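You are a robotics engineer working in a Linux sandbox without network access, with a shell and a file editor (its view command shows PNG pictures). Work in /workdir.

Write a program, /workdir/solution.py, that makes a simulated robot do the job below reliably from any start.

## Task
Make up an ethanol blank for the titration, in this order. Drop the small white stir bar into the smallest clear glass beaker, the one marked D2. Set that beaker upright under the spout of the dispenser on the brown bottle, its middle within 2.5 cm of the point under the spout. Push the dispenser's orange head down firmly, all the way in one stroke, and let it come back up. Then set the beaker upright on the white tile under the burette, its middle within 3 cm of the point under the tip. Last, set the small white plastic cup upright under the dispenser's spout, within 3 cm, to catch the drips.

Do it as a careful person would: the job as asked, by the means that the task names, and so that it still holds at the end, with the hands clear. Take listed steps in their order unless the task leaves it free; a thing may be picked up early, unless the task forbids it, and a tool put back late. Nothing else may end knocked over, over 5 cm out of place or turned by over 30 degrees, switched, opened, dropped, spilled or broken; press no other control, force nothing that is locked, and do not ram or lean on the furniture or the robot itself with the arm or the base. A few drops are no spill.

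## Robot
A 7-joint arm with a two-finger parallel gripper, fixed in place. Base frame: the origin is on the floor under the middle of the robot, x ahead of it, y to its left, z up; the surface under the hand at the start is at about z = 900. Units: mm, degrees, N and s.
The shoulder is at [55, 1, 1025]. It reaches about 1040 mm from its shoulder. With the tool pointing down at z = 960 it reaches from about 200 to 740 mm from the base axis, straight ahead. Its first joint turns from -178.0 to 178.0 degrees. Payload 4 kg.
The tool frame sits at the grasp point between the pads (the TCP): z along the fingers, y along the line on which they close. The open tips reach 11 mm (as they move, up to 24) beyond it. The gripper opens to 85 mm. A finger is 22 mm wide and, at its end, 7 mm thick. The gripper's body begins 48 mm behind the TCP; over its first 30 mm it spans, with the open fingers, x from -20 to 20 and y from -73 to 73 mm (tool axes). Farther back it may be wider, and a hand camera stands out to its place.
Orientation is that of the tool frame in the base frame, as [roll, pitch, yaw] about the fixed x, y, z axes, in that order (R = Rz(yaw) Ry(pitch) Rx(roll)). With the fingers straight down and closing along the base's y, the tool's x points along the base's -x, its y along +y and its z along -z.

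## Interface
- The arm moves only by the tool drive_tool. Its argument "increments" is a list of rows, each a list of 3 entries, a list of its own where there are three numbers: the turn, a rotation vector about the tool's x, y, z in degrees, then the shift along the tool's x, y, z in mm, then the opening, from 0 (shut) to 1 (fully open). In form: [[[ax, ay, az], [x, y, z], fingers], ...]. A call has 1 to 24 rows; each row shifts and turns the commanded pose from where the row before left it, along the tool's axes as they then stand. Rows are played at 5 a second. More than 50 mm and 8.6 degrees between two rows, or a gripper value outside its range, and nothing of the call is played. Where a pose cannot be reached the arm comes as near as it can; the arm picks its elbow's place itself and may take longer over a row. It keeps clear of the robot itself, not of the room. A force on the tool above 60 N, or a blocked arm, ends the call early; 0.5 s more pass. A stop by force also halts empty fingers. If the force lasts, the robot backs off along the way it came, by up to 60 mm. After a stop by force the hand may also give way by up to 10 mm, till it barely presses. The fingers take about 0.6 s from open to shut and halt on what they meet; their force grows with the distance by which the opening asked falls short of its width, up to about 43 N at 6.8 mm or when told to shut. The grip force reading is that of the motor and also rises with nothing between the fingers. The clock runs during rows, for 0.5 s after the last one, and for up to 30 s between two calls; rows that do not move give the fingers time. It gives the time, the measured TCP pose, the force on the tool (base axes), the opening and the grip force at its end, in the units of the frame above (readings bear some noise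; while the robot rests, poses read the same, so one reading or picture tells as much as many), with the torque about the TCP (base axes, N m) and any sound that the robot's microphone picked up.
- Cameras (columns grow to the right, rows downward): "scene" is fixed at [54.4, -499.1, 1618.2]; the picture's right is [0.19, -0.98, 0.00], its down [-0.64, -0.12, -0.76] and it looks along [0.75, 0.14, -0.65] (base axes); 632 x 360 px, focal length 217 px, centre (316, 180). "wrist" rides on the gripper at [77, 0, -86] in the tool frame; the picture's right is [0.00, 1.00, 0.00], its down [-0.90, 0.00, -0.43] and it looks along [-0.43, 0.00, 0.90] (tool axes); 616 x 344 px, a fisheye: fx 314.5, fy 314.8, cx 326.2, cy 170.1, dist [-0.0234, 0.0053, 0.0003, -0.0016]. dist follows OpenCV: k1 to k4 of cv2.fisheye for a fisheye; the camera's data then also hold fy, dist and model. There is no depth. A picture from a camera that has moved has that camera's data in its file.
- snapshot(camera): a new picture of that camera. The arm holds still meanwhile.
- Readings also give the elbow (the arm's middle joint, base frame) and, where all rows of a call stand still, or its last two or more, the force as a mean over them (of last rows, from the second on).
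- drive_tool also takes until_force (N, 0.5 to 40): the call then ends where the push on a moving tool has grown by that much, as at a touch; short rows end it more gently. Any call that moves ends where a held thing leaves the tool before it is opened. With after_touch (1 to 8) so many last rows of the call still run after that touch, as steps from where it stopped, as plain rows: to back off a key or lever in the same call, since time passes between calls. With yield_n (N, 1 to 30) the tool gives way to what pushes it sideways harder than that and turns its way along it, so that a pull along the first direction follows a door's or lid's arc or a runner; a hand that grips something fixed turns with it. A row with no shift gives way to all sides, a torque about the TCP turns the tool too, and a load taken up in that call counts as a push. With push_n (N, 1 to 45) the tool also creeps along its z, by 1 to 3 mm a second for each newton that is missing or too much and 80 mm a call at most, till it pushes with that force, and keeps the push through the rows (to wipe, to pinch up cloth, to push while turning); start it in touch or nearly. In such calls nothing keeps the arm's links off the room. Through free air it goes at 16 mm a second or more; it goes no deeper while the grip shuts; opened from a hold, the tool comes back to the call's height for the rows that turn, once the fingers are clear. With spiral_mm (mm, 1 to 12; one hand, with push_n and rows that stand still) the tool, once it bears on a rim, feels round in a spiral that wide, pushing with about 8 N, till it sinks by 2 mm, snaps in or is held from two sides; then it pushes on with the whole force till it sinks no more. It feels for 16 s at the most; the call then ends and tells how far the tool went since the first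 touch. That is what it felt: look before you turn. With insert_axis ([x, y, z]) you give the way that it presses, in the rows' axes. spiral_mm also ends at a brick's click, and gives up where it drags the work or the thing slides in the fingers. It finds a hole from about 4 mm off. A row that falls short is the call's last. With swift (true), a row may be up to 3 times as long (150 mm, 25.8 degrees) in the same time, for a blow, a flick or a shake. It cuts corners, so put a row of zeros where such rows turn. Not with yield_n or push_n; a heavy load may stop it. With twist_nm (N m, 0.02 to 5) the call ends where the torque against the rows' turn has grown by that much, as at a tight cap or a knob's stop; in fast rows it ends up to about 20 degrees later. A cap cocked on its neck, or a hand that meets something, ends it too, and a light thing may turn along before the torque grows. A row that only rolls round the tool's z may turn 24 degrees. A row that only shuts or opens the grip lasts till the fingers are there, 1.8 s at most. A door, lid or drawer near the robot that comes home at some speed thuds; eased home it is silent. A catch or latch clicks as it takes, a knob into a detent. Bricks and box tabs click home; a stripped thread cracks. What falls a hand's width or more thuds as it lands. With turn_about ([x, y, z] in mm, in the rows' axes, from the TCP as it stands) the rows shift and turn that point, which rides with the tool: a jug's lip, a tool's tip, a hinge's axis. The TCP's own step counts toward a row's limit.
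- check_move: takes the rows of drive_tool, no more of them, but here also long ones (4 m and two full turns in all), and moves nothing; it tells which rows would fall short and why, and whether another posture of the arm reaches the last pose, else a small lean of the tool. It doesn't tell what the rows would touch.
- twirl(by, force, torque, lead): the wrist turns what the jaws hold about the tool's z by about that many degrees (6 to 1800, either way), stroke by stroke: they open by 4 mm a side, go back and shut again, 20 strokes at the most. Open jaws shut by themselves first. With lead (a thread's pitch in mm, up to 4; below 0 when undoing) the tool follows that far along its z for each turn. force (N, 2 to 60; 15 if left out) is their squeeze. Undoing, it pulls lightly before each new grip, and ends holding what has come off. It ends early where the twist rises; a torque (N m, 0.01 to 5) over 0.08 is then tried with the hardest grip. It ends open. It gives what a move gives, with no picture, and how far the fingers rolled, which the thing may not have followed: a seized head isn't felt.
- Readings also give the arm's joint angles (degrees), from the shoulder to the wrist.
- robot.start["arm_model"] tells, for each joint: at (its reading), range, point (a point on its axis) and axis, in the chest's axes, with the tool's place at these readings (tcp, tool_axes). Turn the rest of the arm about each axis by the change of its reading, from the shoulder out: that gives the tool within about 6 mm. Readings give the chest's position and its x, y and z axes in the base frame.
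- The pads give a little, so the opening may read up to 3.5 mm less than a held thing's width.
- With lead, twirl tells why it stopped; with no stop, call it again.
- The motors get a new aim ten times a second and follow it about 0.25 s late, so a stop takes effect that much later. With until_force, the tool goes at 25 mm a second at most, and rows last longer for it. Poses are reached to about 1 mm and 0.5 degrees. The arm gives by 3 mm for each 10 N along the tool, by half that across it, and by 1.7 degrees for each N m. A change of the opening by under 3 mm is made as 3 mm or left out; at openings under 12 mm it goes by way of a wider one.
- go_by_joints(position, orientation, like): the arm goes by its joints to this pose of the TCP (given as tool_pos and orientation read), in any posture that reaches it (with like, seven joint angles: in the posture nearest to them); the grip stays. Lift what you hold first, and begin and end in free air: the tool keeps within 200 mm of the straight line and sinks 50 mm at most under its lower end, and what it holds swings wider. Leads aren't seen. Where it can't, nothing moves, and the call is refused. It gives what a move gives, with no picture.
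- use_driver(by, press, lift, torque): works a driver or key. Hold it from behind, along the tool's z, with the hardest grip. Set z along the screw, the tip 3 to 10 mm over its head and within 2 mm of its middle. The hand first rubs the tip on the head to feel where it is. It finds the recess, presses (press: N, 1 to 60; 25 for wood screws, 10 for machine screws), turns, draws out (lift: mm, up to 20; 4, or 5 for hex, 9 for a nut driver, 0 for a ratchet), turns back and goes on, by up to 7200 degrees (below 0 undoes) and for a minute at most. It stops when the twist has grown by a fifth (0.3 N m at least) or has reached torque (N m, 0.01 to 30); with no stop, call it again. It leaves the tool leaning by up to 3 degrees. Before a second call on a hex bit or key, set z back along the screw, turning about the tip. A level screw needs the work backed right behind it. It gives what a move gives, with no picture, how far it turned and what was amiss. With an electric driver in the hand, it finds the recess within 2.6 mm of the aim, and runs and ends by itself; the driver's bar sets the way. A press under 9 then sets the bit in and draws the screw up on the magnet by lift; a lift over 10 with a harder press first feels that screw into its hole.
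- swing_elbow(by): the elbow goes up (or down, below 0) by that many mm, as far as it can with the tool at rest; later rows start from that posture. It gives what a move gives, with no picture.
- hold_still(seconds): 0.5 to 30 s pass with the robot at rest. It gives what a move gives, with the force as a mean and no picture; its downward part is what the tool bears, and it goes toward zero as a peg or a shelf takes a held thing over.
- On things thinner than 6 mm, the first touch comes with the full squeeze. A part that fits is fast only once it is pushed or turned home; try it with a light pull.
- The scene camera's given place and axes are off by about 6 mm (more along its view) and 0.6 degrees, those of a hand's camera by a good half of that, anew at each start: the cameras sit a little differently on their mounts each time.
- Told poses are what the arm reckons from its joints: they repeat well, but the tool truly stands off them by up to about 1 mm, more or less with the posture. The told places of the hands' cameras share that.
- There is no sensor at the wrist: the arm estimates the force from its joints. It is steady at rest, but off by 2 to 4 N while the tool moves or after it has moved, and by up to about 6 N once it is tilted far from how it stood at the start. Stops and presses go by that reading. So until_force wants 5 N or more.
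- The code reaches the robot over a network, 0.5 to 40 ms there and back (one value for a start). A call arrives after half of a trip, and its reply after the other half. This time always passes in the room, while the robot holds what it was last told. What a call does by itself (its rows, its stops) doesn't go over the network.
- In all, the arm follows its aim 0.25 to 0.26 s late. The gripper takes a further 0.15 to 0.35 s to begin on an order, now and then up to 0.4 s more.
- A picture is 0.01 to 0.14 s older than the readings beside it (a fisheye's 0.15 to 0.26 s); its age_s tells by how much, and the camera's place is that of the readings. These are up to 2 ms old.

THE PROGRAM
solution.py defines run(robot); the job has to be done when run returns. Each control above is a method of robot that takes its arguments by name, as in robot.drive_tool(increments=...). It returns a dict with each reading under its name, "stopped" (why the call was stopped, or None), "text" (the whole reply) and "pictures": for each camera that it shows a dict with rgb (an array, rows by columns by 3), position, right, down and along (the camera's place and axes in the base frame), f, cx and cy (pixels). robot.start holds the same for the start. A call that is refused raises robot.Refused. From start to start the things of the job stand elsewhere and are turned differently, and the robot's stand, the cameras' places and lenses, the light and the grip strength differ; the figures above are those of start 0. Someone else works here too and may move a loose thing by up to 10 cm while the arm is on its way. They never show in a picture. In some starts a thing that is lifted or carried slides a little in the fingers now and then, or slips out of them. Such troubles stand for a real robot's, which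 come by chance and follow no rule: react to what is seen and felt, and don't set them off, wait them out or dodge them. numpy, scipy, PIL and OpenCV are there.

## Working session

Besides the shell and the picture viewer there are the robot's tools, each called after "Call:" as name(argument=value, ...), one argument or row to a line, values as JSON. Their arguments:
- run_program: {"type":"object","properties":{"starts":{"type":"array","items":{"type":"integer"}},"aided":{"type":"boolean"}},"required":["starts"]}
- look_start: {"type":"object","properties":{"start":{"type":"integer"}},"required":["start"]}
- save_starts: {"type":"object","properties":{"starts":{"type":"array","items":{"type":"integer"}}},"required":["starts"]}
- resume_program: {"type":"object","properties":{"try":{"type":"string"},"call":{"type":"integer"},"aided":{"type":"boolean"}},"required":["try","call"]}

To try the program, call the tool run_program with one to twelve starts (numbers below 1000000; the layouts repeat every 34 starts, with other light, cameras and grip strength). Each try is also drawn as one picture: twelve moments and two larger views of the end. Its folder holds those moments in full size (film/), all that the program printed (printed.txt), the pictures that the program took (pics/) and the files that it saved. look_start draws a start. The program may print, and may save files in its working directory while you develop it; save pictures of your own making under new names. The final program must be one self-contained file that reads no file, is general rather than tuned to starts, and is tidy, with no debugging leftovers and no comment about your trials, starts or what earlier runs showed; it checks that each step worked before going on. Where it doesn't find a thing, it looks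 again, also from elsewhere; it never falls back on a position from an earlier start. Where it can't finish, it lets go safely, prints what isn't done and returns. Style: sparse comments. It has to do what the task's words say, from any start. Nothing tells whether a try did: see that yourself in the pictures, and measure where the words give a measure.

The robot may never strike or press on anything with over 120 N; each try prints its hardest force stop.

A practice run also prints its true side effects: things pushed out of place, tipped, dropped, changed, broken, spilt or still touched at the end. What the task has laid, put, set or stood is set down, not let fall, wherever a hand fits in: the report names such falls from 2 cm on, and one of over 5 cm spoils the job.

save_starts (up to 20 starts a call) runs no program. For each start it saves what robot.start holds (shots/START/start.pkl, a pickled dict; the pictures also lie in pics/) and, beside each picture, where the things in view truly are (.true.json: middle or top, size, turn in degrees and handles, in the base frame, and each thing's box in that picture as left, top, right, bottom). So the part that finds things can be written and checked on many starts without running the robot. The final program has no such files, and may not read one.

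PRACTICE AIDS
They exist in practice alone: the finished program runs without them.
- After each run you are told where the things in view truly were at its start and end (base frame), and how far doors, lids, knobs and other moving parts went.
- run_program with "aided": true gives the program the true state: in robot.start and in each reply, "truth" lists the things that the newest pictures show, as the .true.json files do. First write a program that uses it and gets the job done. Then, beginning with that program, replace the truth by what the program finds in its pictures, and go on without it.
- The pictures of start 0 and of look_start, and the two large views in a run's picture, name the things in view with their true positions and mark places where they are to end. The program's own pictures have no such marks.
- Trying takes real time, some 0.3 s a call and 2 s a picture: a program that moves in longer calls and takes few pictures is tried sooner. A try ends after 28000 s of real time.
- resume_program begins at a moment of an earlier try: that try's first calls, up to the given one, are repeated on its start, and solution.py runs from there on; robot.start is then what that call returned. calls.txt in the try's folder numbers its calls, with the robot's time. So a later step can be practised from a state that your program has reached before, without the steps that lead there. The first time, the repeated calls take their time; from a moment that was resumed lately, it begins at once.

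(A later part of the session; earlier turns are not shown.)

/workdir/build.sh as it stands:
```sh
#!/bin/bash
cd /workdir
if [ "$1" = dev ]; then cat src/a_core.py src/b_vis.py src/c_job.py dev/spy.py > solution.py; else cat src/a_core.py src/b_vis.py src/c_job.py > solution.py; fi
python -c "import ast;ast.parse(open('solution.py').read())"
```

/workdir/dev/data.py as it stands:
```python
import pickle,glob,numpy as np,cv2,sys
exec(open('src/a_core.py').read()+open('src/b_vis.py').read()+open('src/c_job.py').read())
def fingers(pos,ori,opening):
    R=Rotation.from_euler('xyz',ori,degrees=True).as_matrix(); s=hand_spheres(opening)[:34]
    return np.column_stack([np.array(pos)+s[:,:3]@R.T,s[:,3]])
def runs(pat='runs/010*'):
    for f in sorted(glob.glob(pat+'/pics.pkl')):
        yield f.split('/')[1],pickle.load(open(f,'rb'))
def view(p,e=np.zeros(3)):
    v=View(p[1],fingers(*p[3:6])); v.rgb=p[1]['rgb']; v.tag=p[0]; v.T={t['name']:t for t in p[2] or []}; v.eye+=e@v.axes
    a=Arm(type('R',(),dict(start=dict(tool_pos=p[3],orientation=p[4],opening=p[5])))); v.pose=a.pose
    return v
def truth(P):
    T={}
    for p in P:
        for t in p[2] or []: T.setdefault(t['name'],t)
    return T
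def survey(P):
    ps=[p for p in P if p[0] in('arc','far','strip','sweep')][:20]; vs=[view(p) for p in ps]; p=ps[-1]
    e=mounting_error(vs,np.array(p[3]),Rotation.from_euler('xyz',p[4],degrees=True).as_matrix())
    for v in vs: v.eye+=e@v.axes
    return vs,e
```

```bash
cd /workdir && cat src/b_vis.py
```

```text
# ---------------------------------------------------------------- pictures

def blur(image, sigma):
    return cv2.GaussianBlur(image, (0, 0), sigma)


def disc(radius):
    return cv2.getStructuringElement(cv2.MORPH_ELLIPSE, (2 * radius + 1, 2 * radius + 1))


def grow(mask, radius):
    return cv2.dilate(mask.astype(np.uint8), disc(radius)) > 0


def shrink(mask, radius):
    return cv2.erode(mask.astype(np.uint8), disc(radius)) > 0


class View:
    """A picture of the hand's fisheye, balanced so that the bench is white, and its edges."""

    def __init__(self, picture, fingers):
        self.eye = np.array(picture["position"], np.float32)
        self.axes = np.array([picture[key] for key in ("right", "down", "along")], np.float32)
        self.focal = np.array([picture["f"], picture.get("fy", picture["f"])], np.float32)
        self.centre = np.array([picture["cx"], picture["cy"]], np.float32)
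        self.dist = [float(k) for k in picture["dist"]]
        rgb = np.asarray(picture["rgb"], np.float32)
        grey = rgb.mean(2)
        plain = (np.ptp(rgb, axis=2) < 0.2 * grey) & (grey > 60) & (rgb.max(2) < 252)
        white = np.median(rgb[plain & (grey >= np.percentile(grey[plain], 60))], axis=0)
        red, green, blue = np.moveaxis(np.log(blur(rgb, 0.8) / white + 0.15), 2, 0)
        self.light = (red + green + blue) / 3
        self.teal = blur((green + blue) / 2 - red, 0.8)
        self.yellow = blur((red + green) / 2 - blue, 0.8)
        self.orange = (red - green > 0.3) & (green - blue > 0.12) & (red > -0.45)

        hand = np.zeros(grey.shape, np.uint8)
        for *point, radius in fingers:
            size = radius * self.focal[0] / np.linalg.norm(point - self.eye)
            cv2.circle(hand, np.round(self.project(np.array(point))).astype(int), int(1.3 * size + 12), 1, -1)
        hand = shrink(grow((hand > 0) & (self.light < -0.45), 9), 9)
        rows, columns = np.indices(grey.shape)
        lens = np.hypot(columns - self.centre[0], rows - self.centre[1]) < 1.03 * self.focal[0]
        self.valid = lens & ~grow(hand, 5)

        dx, dy = (cv2.Sobel(np.dstack([self.light, self.teal, self.yellow]), cv2.CV_32F, *order) / 8
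                  for order in ((1, 0), (0, 1)))
        along = (dx * dx - dy * dy).sum(2) + 2j * (dx * dy).sum(2)
        self.slope = np.sqrt(np.abs(along))
        self.noise = max(float(np.median(self.slope[self.valid & (self.light > -0.2)])), 0.002)
        normal = 2000 * np.sqrt(along)
        thin = cv2.Canny(normal.real.astype(np.int16), normal.imag.astype(np.int16),
                         4000 * self.noise, 6000 * self.noise, L2gradient=True) > 0
        field = along / (self.slope ** 2 + (3 * self.noise) ** 2) * (thin & self.valid)
        field = np.dstack([field.real, field.imag]).astype(np.float32)
        self.edges = {}
        for sigma in (1.2, 3.0):
            smooth = blur(field, sigma) * sigma * 2.5
            self.edges[sigma] = smooth / np.maximum(np.linalg.norm(smooth, axis=2, keepdims=True), 1)
        self.ridges = cv2.morphologyEx(self.light, cv2.MORPH_TOPHAT, disc(13))

    def plain(self):
        """Wide, even, colourless areas: bare bench, or a wall behind."""
        rough = (self.slope > max(4.5 * self.noise, 0.014)) | (self.light < -0.6) | ~self.valid
        rough |= (np.abs(self.teal) > 0.09) | (np.abs(self.yellow) > 0.09)
        rough |= np.linalg.norm(self.edges[1.2], axis=2) > 0.45
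        depth = cv2.distanceTransform((~rough).astype(np.uint8), cv2.DIST_L2, 3)
        labels, _ = ndimage.label(depth > 10)
        return grow(np.isin(labels, np.unique(labels[depth > 24])), 9) & ~rough

    def project(self, points):
        x, y, z = np.moveaxis((np.asarray(points, np.float32) - self.eye) @ self.axes.T, -1, 0)
        radius = np.sqrt(x * x + y * y) + 1e-6
        angle = np.minimum(np.arctan2(radius, z), 1.4)
        square = angle * angle
        k1, k2, k3, k4 = self.dist
        scale = angle * (1 + square * (k1 + square * (k2 + square * (k3 + square * k4)))) / radius
        return np.stack([x * scale, y * scale], -1) * self.focal + self.centre

    def ray(self, pixel):
        bent = np.array([[(pixel - self.centre) / self.focal]], float)
        return unit(np.append(cv2.fisheye.undistortPoints(bent, np.eye(3), np.array(self.dist)), 1) @ self.axes)

    def turned(self, rotation, pivot):
        """The same picture, as if the whole scene had been turned about the pivot."""
        other = copy.copy(self)
        other.eye = (pivot + rotation.apply(self.eye - pivot)).astype(np.float32)
        other.axes = rotation.apply(self.axes).astype(np.float32)
        return other

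    @staticmethod
    def read(image, pixels):
        """The image's values at the pixels; zero outside it."""
        flat = np.clip(pixels, -9, 9999).astype(np.float32).reshape(-1, 2)
        padded = np.concatenate([flat, np.zeros((-len(flat) % 1024, 2), np.float32)]).reshape(-1, 1024, 2)
        values = cv2.remap(image.astype(np.float32, copy=False), padded, None, cv2.INTER_LINEAR)
        return values.reshape(-1, *image.shape[2:])[:len(flat)].reshape(pixels.shape[:-1] + image.shape[2:])

    def at(self, image, points):
        return self.read(image, self.project(points))

    def traces(self, points, tangents, sigma):
        """How well edges run along the tangents at the points, and where that can be seen."""
        pixels = self.project(points)
        u, v = np.moveaxis(self.project(points + tangents) - pixels, -1, 0)
        field = self.read(self.edges[sigma], pixels)
        match = (field[..., 0] * (v * v - u * u) - field[..., 1] * 2 * u * v) / (u * u + v * v + 1e-9)
        return match, self.read(self.valid, pixels)


def mounting_error(views, position, frame):
    """How far the hand camera stands off its told place, judged by the open pads' corners."""
    view = views[-1]
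    dark = shrink(grow(np.percentile([v.light for v in views], 70, axis=0) < -0.55, 1), 1)
    corners = position + np.array([[(-11, y, 7.8), (11, y, 7.8)] for y in (-43.2, 43.2)]) @ frame.T
    seen = []
    for (column, row), inner in zip(view.project(corners[:, 1]).astype(int), (np.max, np.min)):
        rows, columns = np.nonzero(dark[row - 35:row + 75, column - 45:column + 45])
        if not len(rows):
            return np.zeros(3)
        seen.append((inner(columns) + column - 45, rows.min() + row - 35))

    def misfit(error):
        pixels = view.project(corners - error @ view.axes)
        return np.append(np.column_stack([pixels[:, 0, 0], pixels[:, 1, 1]]) - seen, error / 4)

    slopes = np.column_stack([(misfit(step) - misfit(-step)) / 2 for step in np.eye(3)])
    error = np.linalg.lstsq(slopes, -misfit(np.zeros(3)))[0]
    return error if np.linalg.norm(error) < 12 else np.zeros(3)


# ---------------------------------------------------------------- loose things
# A place is (x, y, z, turn): the middle of the thing's foot, and the bar's direction.

class Vessel:
    step, turns, enough, surely = 6, (0,), 0.5, 0.04

    def __init__(self, name, foot, rim, height, glass, hold, lean, width):
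        self.name, self.foot, self.rim, self.height, self.glass = name, foot, rim, height, glass
        self.hold, self.lean, self.width = hold, lean, width

    def fills(self, opening):
        return abs(opening - self.width) < 5

    def spheres(self, frame):
        """The hand with the vessel upright in it."""
        body = [(*((height - self.hold) * UP @ frame), 31) for height in (18, self.height - 15)]
        return np.vstack([hand_spheres(self.width), body])

    def outline(self, eyes):
        """Points, tangents and weights of rim, foot and sides, for eyes in the vessel's own frame."""
        taper = (self.rim - self.foot) / self.height
        limit = (self.foot + taper * eyes[:, 2]) / (np.hypot(eyes[:, 0], eyes[:, 1]) + 1e-6)
        side = np.degrees(np.arccos(np.clip(limit, -1, 1)))[:, None]
        ring, rise = np.arange(-172.5, 180, 15), np.linspace(0.15, 0.85, 6)
        angles = np.hstack([np.tile(ring, (len(eyes), 2)), side.repeat(6, 1), -side.repeat(6, 1)])
        out = heading((bearing(eyes, (0, 0))[:, None] + angles).astype(np.float32))
        heights = self.height * np.concatenate([np.ones(24), np.zeros(24), rise, rise])[:, None]
        points = out * (self.foot + taper * heights) + UP * heights
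        tangents = np.hstack([out[:, :48, [1, 0, 2]] * [-1, 1, 0], UP + taper * out[:, 48:]])
        front, through = np.abs(ring) < side, 0.25 * self.glass
        weights = np.hstack([np.where(front | (eyes[:, 2:] > self.height), 1, through),
                             np.where(front, 0.8, through),
                             np.clip(1.3 - 1.5 * limit, 0, 1.2)[:, None].repeat(12, 1)])
        return points, tangents, weights / weights.sum(1, keepdims=True), out[:, :24]

    def likely(self, view, points):
        return view.at(grow(view.valid, 15), points + UP * self.height) > 0

    def rate(self, view, places, sigma):
        points, tangents, weights, out = self.outline(view.eye - places[:, :3])
        points = points + places[:, None, :3]
        match, seen = view.traces(points, tangents, sigma)
        cover = (weights * seen).sum(1)
        shape = (weights * seen * match).sum(1) / (cover + 0.03)
        tint, rim = view.teal if self.glass else view.yellow, points[:, :24]
        inset = 0.5 if self.glass else 3
        contrast = np.clip(view.at(tint, rim - inset * out) - view.at(tint, rim + 7 * out), -0.06, 0.06)
        contrast = (contrast * seen[:, :24]).sum(1) / (seen[:, :24].sum(1) + 1)
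        from_above = np.clip((view.eye[2] - places[:, 2] - self.height - 40) / 60, 0, 1)
        colour = np.clip(0.6 + 0.4 * contrast / (0.018 if self.glass else 0.03), 0.3, 1)
        return shape * (1 - from_above * (1 - colour)), cover


class Bar:
    name, height, length = "stir bar", 10, 35
    step, turns, enough, surely = 3, tuple(range(0, 180, 15)), 0.5, 0.24

    def likely(self, view, points):
        centres = points + UP * self.height / 2
        return (view.at(view.ridges * view.valid, centres) > 0.03) & (view.at(view.light, centres) > -0.5)

    def rate(self, view, places, sigma):
        centres, along = places[:, :3] + UP * self.height / 2, heading(places[:, 3])
        across = unit(np.cross(along, view.eye - centres))

        def spots(lengths, widths):
            a, b = (x.ravel()[:, None] for x in np.meshgrid(lengths, widths))
            return centres[:, None] + a * along[:, None] + b * across[:, None]

        stations = np.linspace(-13, 13, 5)
        pixels = view.project(spots(stations, (-8, 0, 8)))
        left, core, right = view.read(view.light, pixels).reshape(-1, 3, 5).swapaxes(0, 1)
        ends = view.at(view.light, spots((-22.5, 22.5), (0,)))
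        ridge = np.clip(np.minimum(core - left, core - right) / 0.07, -1, 1).mean(1)
        ended = np.clip((core[:, [0, -1]] - ends) / 0.04, -1, 1).mean(1)
        sides, seen = view.traces(spots(stations, (-4.7, 4.7)), along[:, None], sigma)
        caps, _ = view.traces(spots((-17.3, 17.3), (-1.5, 1.5)), across[:, None], sigma)
        around = view.at(view.light, spots((-25, 0, 25), (-17, 17)))
        plain = np.clip(1.5 - np.median(np.abs(around - core.mean(1, keepdims=True) + 0.08), 1) / 0.3, 0, 1)
        even = np.clip(1.3 - np.ptp(core, axis=1) / 0.5, 0, 1)
        neutral = np.clip(1.6 - np.abs(view.read(view.yellow, pixels[:, 5:10])).mean(1) / 0.08, 0, 1)
        shape = 0.35 * ridge + 0.25 * ended + 0.28 * sides.mean(1) + 0.12 * caps.mean(1)
        return shape * plain * even * neutral * (seen.min(1) > 0.5), seen.mean(1) ** 2


BEAKER = Vessel("beaker", foot=26.0, rim=26.5, height=71.0, glass=True, hold=45, lean=50, width=53)
CUP = Vessel("cup", foot=19.8, rim=25.4, height=44.5, glass=False, hold=29, lean=45, width=50)
BAR = Bar()


def refine(thing, view, place, span=7.5):
    """The best place near this one in one picture, with its rating and how much of it shows."""
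    for reach, step, twist, sigma in ((span, 2.5, 8, 3.0), (3, 1.5, 4, 1.2), (0.7, 0.7, 2, 1.2)):
        turns = (-twist, 0, twist) if len(thing.turns) > 1 else (0,)
        places = place + lattice(spread(reach, step), spread(reach, step), (0,), turns)
        rating, cover = thing.rate(view, places, sigma)
        best = np.argmax(rating * np.sqrt(cover))
        place = places[best]
    return place, rating[best], cover[best]


def search(thing, views, middle, span, allowed=None):
    """Places of the thing on the surface round `middle`, best first, each with its support."""
    offsets = spread(span, thing.step)
    cells = middle + lattice(offsets, offsets, (0,))
    inside = (apart(cells, middle) <= span) & (allowed(cells) if allowed else True)
    votes, turn, top = np.zeros((3, len(cells)), np.float32)
    for view in views:
        index = np.flatnonzero(inside & thing.likely(view, cells))
        vote = np.zeros(len(cells), np.float32)
        for degrees in thing.turns if len(index) else ():
            rating, cover = thing.rate(view, np.column_stack([cells[index], np.full(len(index), degrees)]), 3.0)
            vote[index] = np.maximum(vote[index], cover * np.maximum(rating - 0.2, 0))
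            turn[vote > top] = degrees
            top = np.maximum(top, vote)
        votes += cv2.dilate(vote.reshape(len(offsets), -1), disc(7 // thing.step)).ravel()
    votes += top / 4
    found = []
    for _ in range(10 if span > 200 else 4):
        best = np.argmax(votes)
        if votes[best] <= 0:
            break
        votes[apart(cells, cells[best]) < 18] = 0
        fits = [refine(thing, view, np.append(cells[best], turn[best])) for view in views]
        places, ratings, covers = map(np.array, zip(*fits))
        support = covers * np.maximum(ratings - thing.enough, -0.12)
        weights = np.maximum(support, 1e-6) / [np.sum((view.eye - cells[best]) ** 2) for view in views]
        found.append((support.sum(), np.average(places, 0, weights)))
    return sorted(found, key=lambda item: -item[0])


def stayed(vessel, view, place):
    """The vessel's place, if it shows better where it was than anywhere round about."""
    near, rating, _ = refine(vessel, view, place)
    rivals = [refine(vessel, view, other) for _, other in search(vessel, [view], place[:3], 110)]
    bar = max([0.35] + [rival for other, rival, cover in rivals if cover > 0.7 and apart(other, near) > 15])
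    return near if rating > bar - 0.02 else None


def pose_in_hand(vessel, view, grasp):
    """How far the held vessel has sunk in the fingers and, if it tapers, swung about their line."""
    ahead = heading(bearing(grasp) + grasp[3])
    shifts = lattice(spread(18, 3), np.arange(-42, 22, 3))
    places = np.zeros((len(shifts), 4))
    places[:, :3] = grasp[:3] + (3 + shifts[:, :1]) * ahead + (shifts[:, 1:] - vessel.hold - 2) * UP
    fits = []
    for tilt in (0,) if vessel.glass else range(-60, 61, 6):
        rotation = Rotation.from_rotvec(tilt * np.cross(UP, ahead), degrees=True)
        rating, cover = vessel.rate(view.turned(rotation, grasp[:3]), places, 3.0)
        moved = (np.abs(shifts).max(1) > 6) | (abs(tilt) > 6)
        score = rating * np.sqrt(cover) - 0.04 * moved - abs(tilt) / 1000
        fits.append((score.max(), -shifts[np.argmax(score), 1], tilt))
    return max(fits)[1:]


# ---------------------------------------------------------------- fixtures

def orange_rays(view):
    """The view, ray and angular size of each orange patch that shows whole."""
    mask = grow(shrink(view.orange & view.valid, 2), 2)
    _, _, boxes, middles = cv2.connectedComponentsWithStats(mask.astype(np.uint8))
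    return [(view, view.ray(middle), np.sqrt(area) / view.focal[0])
            for (left, top, width, height, area), middle in zip(boxes[1:], middles[1:])
            if area > 150 and min(left, top, mask.shape[1] - left - width, mask.shape[0] - top - height) > 0]


def find_head(views):
    """Middle of the dispenser's orange head, where the rays to it from several pictures meet."""
    rays = [ray for view in views for ray in orange_rays(view)]

    def meet(group):
        across = [np.eye(3) - np.outer(ray, ray) for _, ray, _ in group]
        return np.linalg.lstsq(sum(across), sum(a @ view.eye for a, (view, _, _) in zip(across, group)))[0]

    def agreeing(point):
        return [(view, ray, size) for view, ray, size in rays
                if np.linalg.norm(np.cross(point - view.eye, ray)) < 14 and 28 < size * (point - view.eye) @ ray < 65]

    points = [meet(pair) for pair in combinations(rays, 2) if pair[0][0] is not pair[1][0]]
    group = max((agreeing(point) for point in points if point[2] > BENCH + 200), key=len, default=[])
    return meet(group) if len(group) > 1 else None


def find_spout(views, head):
    """The point of the bench under the spout, a white tube that arcs out from below the head."""
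    knots = np.array([(40, -78), (100, -70), (120, -77), (131, -88), (135, -105), (135, -133)], float)
    curve = np.column_stack([np.interp(np.linspace(0, 1, 24), (0, 0.45, 0.6, 0.7, 0.8, 1), k) for k in knots.T])
    shapes = lattice(np.arange(0, 360, 1.0), np.arange(0.8, 1.21, 0.02), (-6, -3, 0, 3, 6))
    out = heading(shapes[:, 0]) * shapes[:, 1:2]
    points = head + out[:, None] * curve[:, :1] + UP * (curve[:, 1] + shapes[:, 2:])[..., None]
    tangents = unit(np.gradient(points, axis=1))
    scores = []
    for view in views:
        if view.at(view.valid, head - 80 * UP) > 0.5:
            aside = 7 * unit(np.cross(tangents, points - view.eye))
            core, left, right = (view.at(view.light, points + side * aside) for side in (0, -1, 1))
            ridge = np.clip((core - np.maximum(left, right)) / 0.12, 0, 1) * (core > -0.3)
            scores.append((ridge * view.at(view.valid, points)).mean(1))
    if len(scores) < 2:
        return None
    score = np.sort(scores, 0)[-3:].mean(0) - np.abs(shapes[:, 1] - 1)
    best = np.argmax(score)
    return np.append(head[:2] + out[best, :2] * curve[-1, 0], BENCH) if score[best] > 0.45 else None


def find_burette(views):
    """The point of the bench under the burette, an upright blue line."""
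    heights = np.linspace(265, 400, 10)[:, None] * UP
    tints = [cv2.morphologyEx(np.clip(-view.yellow, 0, 0.3) * view.valid, cv2.MORPH_TOPHAT, disc(16))
             for view in views]
    middle = np.array([400.0, 0.0, BENCH])
    for span, step in ((800, 8), (16, 1)):
        cells = middle + lattice(spread(span, step), spread(span, step), (0,))
        votes = np.sort([np.sort(view.at(blur(tint, 1 + step / 2), cells[:, None] + heights), 1)[:, 3:8].mean(1)
                         for view, tint in zip(views, tints)], 0)
        best = np.argmax(votes[:-1].sum(0) + votes[-2])
        middle = cells[best]
    return middle if votes[-2, best] > 0.07 else None


class Ground:
    """The bench and what stands on it: whatever is left where no picture shows a plain surface behind."""
    CELL, LAYER, CORNER, SHAPE = 5, 10, np.array([-500.0, -950.0]), (300, 380)

    def __init__(self, views):
        self.cells = self.CORNER + self.CELL * np.stack(np.indices(self.SHAPE), -1)
        masks = [view.plain().astype(np.float32) for view in views]

        def free(points, height):
            points = np.column_stack([points, np.full(len(points), BENCH + height)])
            return np.max([view.at(mask, points) for view, mask in zip(views, masks)], 0) > 0.5

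        labels, _ = ndimage.label(free(self.cells.reshape(-1, 2), 0).reshape(self.SHAPE))
        areas = np.bincount(labels[(apart(self.cells, SHOULDER) < 600) & (labels > 0)], minlength=1)
        if areas.max() < 2000:
            raise Failed("the bench is not to be seen")
        self.bench = self.hull(labels == np.argmax(areas))
        self.insets = self.CELL * (ndimage.distance_transform_edt(self.bench)
                                   - ndimage.distance_transform_edt(~self.bench))
        self.heights = np.zeros(self.SHAPE)
        blocked = shrink(self.bench, 2) & (labels == 0)
        for height in range(self.LAYER, 301, self.LAYER):
            self.heights[blocked] = height
            if blocked.any():
                blocked[blocked] = ~free(self.cells[blocked], height)
        self.gaps = None

    def hull(self, mask):
        corners = cv2.convexHull(cv2.findNonZero(mask.astype(np.uint8)))
        return cv2.fillConvexPoly(np.zeros(self.SHAPE, np.uint8), corners, 1) > 0

    def settle(self, known):
        """Leave out flat things and the known ones (point, radius), and wall in what was not seen."""
        taken = np.any([apart(self.cells, point) < radius for point, radius in known], 0)
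        heights = ndimage.grey_opening(np.where(taken, 0, self.heights), footprint=disc(2))
        heights[~grow(heights > 70, 4)] = 0
        heights[~grow(self.hull(self.bench | taken | (apart(self.cells, SHOULDER) < 400)), 7)] = np.inf
        self.heights = heights
        empty = heights[..., None] <= self.LAYER * np.arange(45)
        self.gaps = ndimage.distance_transform_edt(empty, (self.CELL, self.CELL, self.LAYER)).astype(np.float32)

    def gap(self, points):
        index = (points - [*self.CORNER, BENCH]) / [self.CELL, self.CELL, self.LAYER]
        return ndimage.map_coordinates(self.gaps, np.moveaxis(index, -1, 0), order=1, mode="nearest")

    def inset(self, points):
        """How far the points lie in from the edge of the bench."""
        index = (points[..., :2] - self.CORNER) / self.CELL
        return ndimage.map_coordinates(self.insets, np.moveaxis(index, -1, 0), order=1, mode="nearest")
```

```bash
cd /workdir && cat dev/spy.py dev/sum.py dev/moves.py dev/press.py dev/replay.py; ls runs; nproc
```

```text
import pickle, time, sys, traceback
class Spy:
    def __init__(s, robot):
        s.robot = robot; s.Refused = robot.Refused; s.start = robot.start; s.T = {}; s.last = robot.start; s.n = 0; s.note(robot.start); s.pics = []
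    def note(s, r):
        for t in r.get("truth") or []:
            old = s.T.get(t["name"]); s.T[t["name"]] = t
            if t["name"] in ("stir bar", "beaker", "sample cup", "conical flask", "measuring cylinder", "spoon spatula") and (not old or np.abs(np.subtract(old["centre"], t["centre"])).max() > 0 or old["tilt"] != t["tilt"]):
                print("     ~", t["name"], t["centre"], "tilt", t["tilt"], "yaw", t["yaw"], "rel", np.subtract(t["centre"], s.last["tool_pos"]).round())
    def __getattr__(s, name):
        def call(**k):
            r = getattr(s.robot, name)(**k); s.n += 1
            if "tool_pos" in r: s.last = r
            if name == "snapshot":
                tag = "/".join(STACK[-3:])
                if "sweep" in STACK: tag = "sweep"
                print("  pic", len(s.pics), tag)
                s.pics.append((tag, {a: b for a, b in r["pictures"][k["camera"]].items()}, r.get("truth"), s.last["tool_pos"], s.last["orientation"], s.last["opening"]))
            elif name not in ("check_move", "hold_still"):
                print("  #%d %s t=%.1f" % (s.n, name, r["time_s"]), r["tool_pos"], "open", r["opening"], r["grip_force"], "F", r["contact_force"], "q", np.round(r["joint angles"]).astype(int).tolist(), (r["stopped"] or "")[:70], [(k, v) for k, v in r.items() if k not in s.start and k not in ("stopped", "text") and "turn about" not in k] or "")
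            s.note(r)
            return r
        return call
STACK = []
def brief(x):
    if isinstance(x, (Vessel, Bar)): return x.name
    if isinstance(x, np.ndarray): return str(np.round(x, 1).tolist()) if x.size < 8 else "arr"
    if isinstance(x, (float, np.floating)): return "%.2f" % x
    if isinstance(x, (list, tuple)): return "(" + ", ".join(brief(y) for y in x[:4]) + ")"
    if isinstance(x, (View, Job, Room, Arm)) or callable(x): return "."
    return str(x)
def traced(f, name, quiet=False):
    def g(*a, **k):
        if not quiet: print("> " * len(STACK) + name, *[brief(x) for x in a if brief(x) != "."])
        STACK.append(name); t = time.process_time()
        try: r = f(*a, **k)
        finally: STACK.pop()
        if r is not None or quiet: print("< " * len(STACK) + name, *([brief(x) for x in a[:1] if brief(x) != "."] if quiet else []), "=", brief(r), "[%.1fs]" % (time.process_time() - t))
        return r
    return g
for _n in "survey sweep find pick_bar lower_bar bar_is_in release right move head_is_up dispense let_go withdraw drop_bar carry set_aside transfer put_bar_back finish stand_up".split():
    if hasattr(Job, _n): setattr(Job, _n, traced(getattr(Job, _n), _n))
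for _n in "plan_move bar_grasp travel slid".split():
    setattr(Job, _n, traced(getattr(Job, _n), _n, True))
for _n in "search stayed pose_in_hand find_head find_spout find_burette mounting_error".split():
    globals()[_n] = traced(globals()[_n], _n, True)
real_run = run
def run(robot):
    out = sys.stdout
    sys.stdout = open("log.txt", "w", buffering=1)
    robot = Spy(robot); t = time.time()
    try:
        real_run(robot)
    except Exception:
        traceback.print_exc(file=sys.stdout)
    pickle.dump(robot.pics, open("pics.pkl", "wb"))
    sys.stdout = out
    print(open("log.txt").read().splitlines()[-1][:200], "| pics", len(robot.pics), "calls", robot.n, "wall %d" % (time.time() - t))
import sys,glob,re,numpy as np
for f in sorted(glob.glob(f'runs/{sys.argv[1]}*/log.txt')):
    L=open(f).read().splitlines(); ev=[]; last=''
    q=np.array([eval(m) for m in re.findall(r' q (\[[^]]*\])',"\n".join(L))])[3:]
    for l in L:
        m=re.match(r'  #(\d+)',l)
        if m: n=m.group(1)
        if l.startswith('  pic'): pic=l.split()[1]
        if m and 'drive_tool' in l and 'out of reach' in l: ev.append(f'#{n} short:'+l.split('as the arm can')[1][3:70])
        if m and 'drive_tool' in l and 'stopped' in l and 'force on the to' not in l: ev.append(f'#{n} '+l[l.index('stopped'):][:60])
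        if m and 'go_by' in l and int(n)>4: ev.append(f'#{n} unfold')
        if 'travel = False' in l: ev.append(f'#{n} travel False')
        if re.search(r'slid = (slid|lost)',l): ev.append(f'#{n} p{pic} '+l.strip('< ')[:12]+' '+last)
        if 'pose_in_hand' in l: last=l.split('=')[1].split('[')[0]
        if re.search(r'stayed \w+ = None',l): ev.append(f'p{pic} not stayed')
        if re.search(r'(pick_bar|lower_bar|bar_is_in|head_is_up|survey) = False',l): ev.append(f'p{pic} '+l.strip('< ').split(' [')[0])
        if re.match(r'(> )*(set_aside|put_bar_back|right|survey -|stand_up)',l): ev.append(f'#{n} '+l.strip('> '))
    print(f.split('/')[1],L[-1][:90],'| pics',pic,'q1',q[:,0].min(),q[:,0].max(),'q3',q[:,2].min(),q[:,2].max(),'sw',sum('swing_elbow' in l for l in L))
    for e in ev[:14]: print('     ',e)
import sys,re,glob,numpy as np
for f in sorted(sum([glob.glob(f'runs/{a}*/log.txt') for a in sys.argv[1:]],[])):
    T={}; call=''; prev=''; ctx=''
    for l in open(f):
        if l.startswith('  #'): prev,call=call,l
        elif not l.startswith(('  ','<')): ctx=l.strip()
        m=re.match(r'\s+~ (.*?) (\[[^]]*\]) tilt (\S+) yaw (\S+) rel \[(.*)\]',l)
        if m:
            n=m.group(1); c=np.array(eval(m.group(2))); rel=np.array([float(x) for x in m.group(5).split()])
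            if n in T and np.linalg.norm(c-T[n][0])>4 and np.linalg.norm(rel)>60 and not(n=='stir bar' and c[2]>906):
                print(f[5:17],n,T[n][0],'->',c,'d=%.0f'%np.linalg.norm(c-T[n][0]),'rel',rel,'|',ctx[:30],'|',re.sub(r' open.*','',prev.strip()),re.sub(r' open.*','',call.strip()))
            T[n]=(c,rel)

import pickle
def run(robot):
    job = Job(robot); arm = job.arm; arm.opening = 0
    job.head = np.array([636, -396, 1207.]); job.spot = np.array([541, -301, 900.]); job.tile = np.array([354, -523, 900.]); job.note_fixtures()
    job.room.solids["flask"] = [(219, -290, 45, 900, 1045), (629, -78, 30, 900, 1105)]
    above = arm.pose; down = arm.frame.T @ -UP
    for part in ROWS:
        r = robot.drive_tool(increments=[[[0, 0, 0], (down * d).tolist(), 0] for d in part])
        print(r["time_s"], r["tool_pos"], r["contact_force"], r["stopped"])
    r = robot.drive_tool(increments=[[[0, 0, 0], (-down * 10).tolist(), 0]] * 9); arm.state = r
    arm.grip(85); job.note(BEAKER, np.array([541, -300, 900., 0]))
    pose = min(job.grasps(BEAKER, job.places[BEAKER]), key=lambda o: o[0])[1]
    job.travel(backed(pose, 85)); arm.line(backed(pose, 30), 10)
    cv2.imwrite("level.png", arm.picture()["rgb"][:, :, ::-1])
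exec(open('dev/data.py').read())
class Fake:
    Refused=RuntimeError
    def __init__(s,p): s.start={'tool_pos':p[3],'orientation':p[4],'opening':p[5]}
def surveyed(name):
    P=pickle.load(open(glob.glob(f'runs/{name}/pics.pkl')[0],'rb'))
    ps=[p for p in P if p[0]=='sweep'][:20]; vs=[view(p) for p in ps]
    job=Job(Fake(ps[-1])); it=iter([vs[:7],vs[7:14],vs[14:]]); job.sweep=lambda *a:next(it)
    assert job.survey()
    return job,P
002_start1
004_start2
005_start2
006_start2
007_start0
008_start0
009_start1
009_start11
009_start12
009_start21
009_start25
009_start3
009_start4
009_start7
010_start10
010_start18
010_start21
010_start23
010_start24
010_start26
010_start28
010_start29
010_start31
010_start32
010_start5
010_start6
011_start102
011_start103
011_start104
011_start105
011_start106
011_start107
011_start108
011_start109
011_start110
011_start111
011_start112
011_start113
012_start0
012_start4
013_start18
013_start21
013_start23
013_start26
013_start29
013_start4
014_start4
015_start4
016_start4
017_start1
017_start10
017_start11
017_start2
017_start3
017_start5
017_start6
017_start7
017_start8
017_start9
2
```

```bash
cd /workdir && ./build.sh dev
```

```text
(no output)
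```

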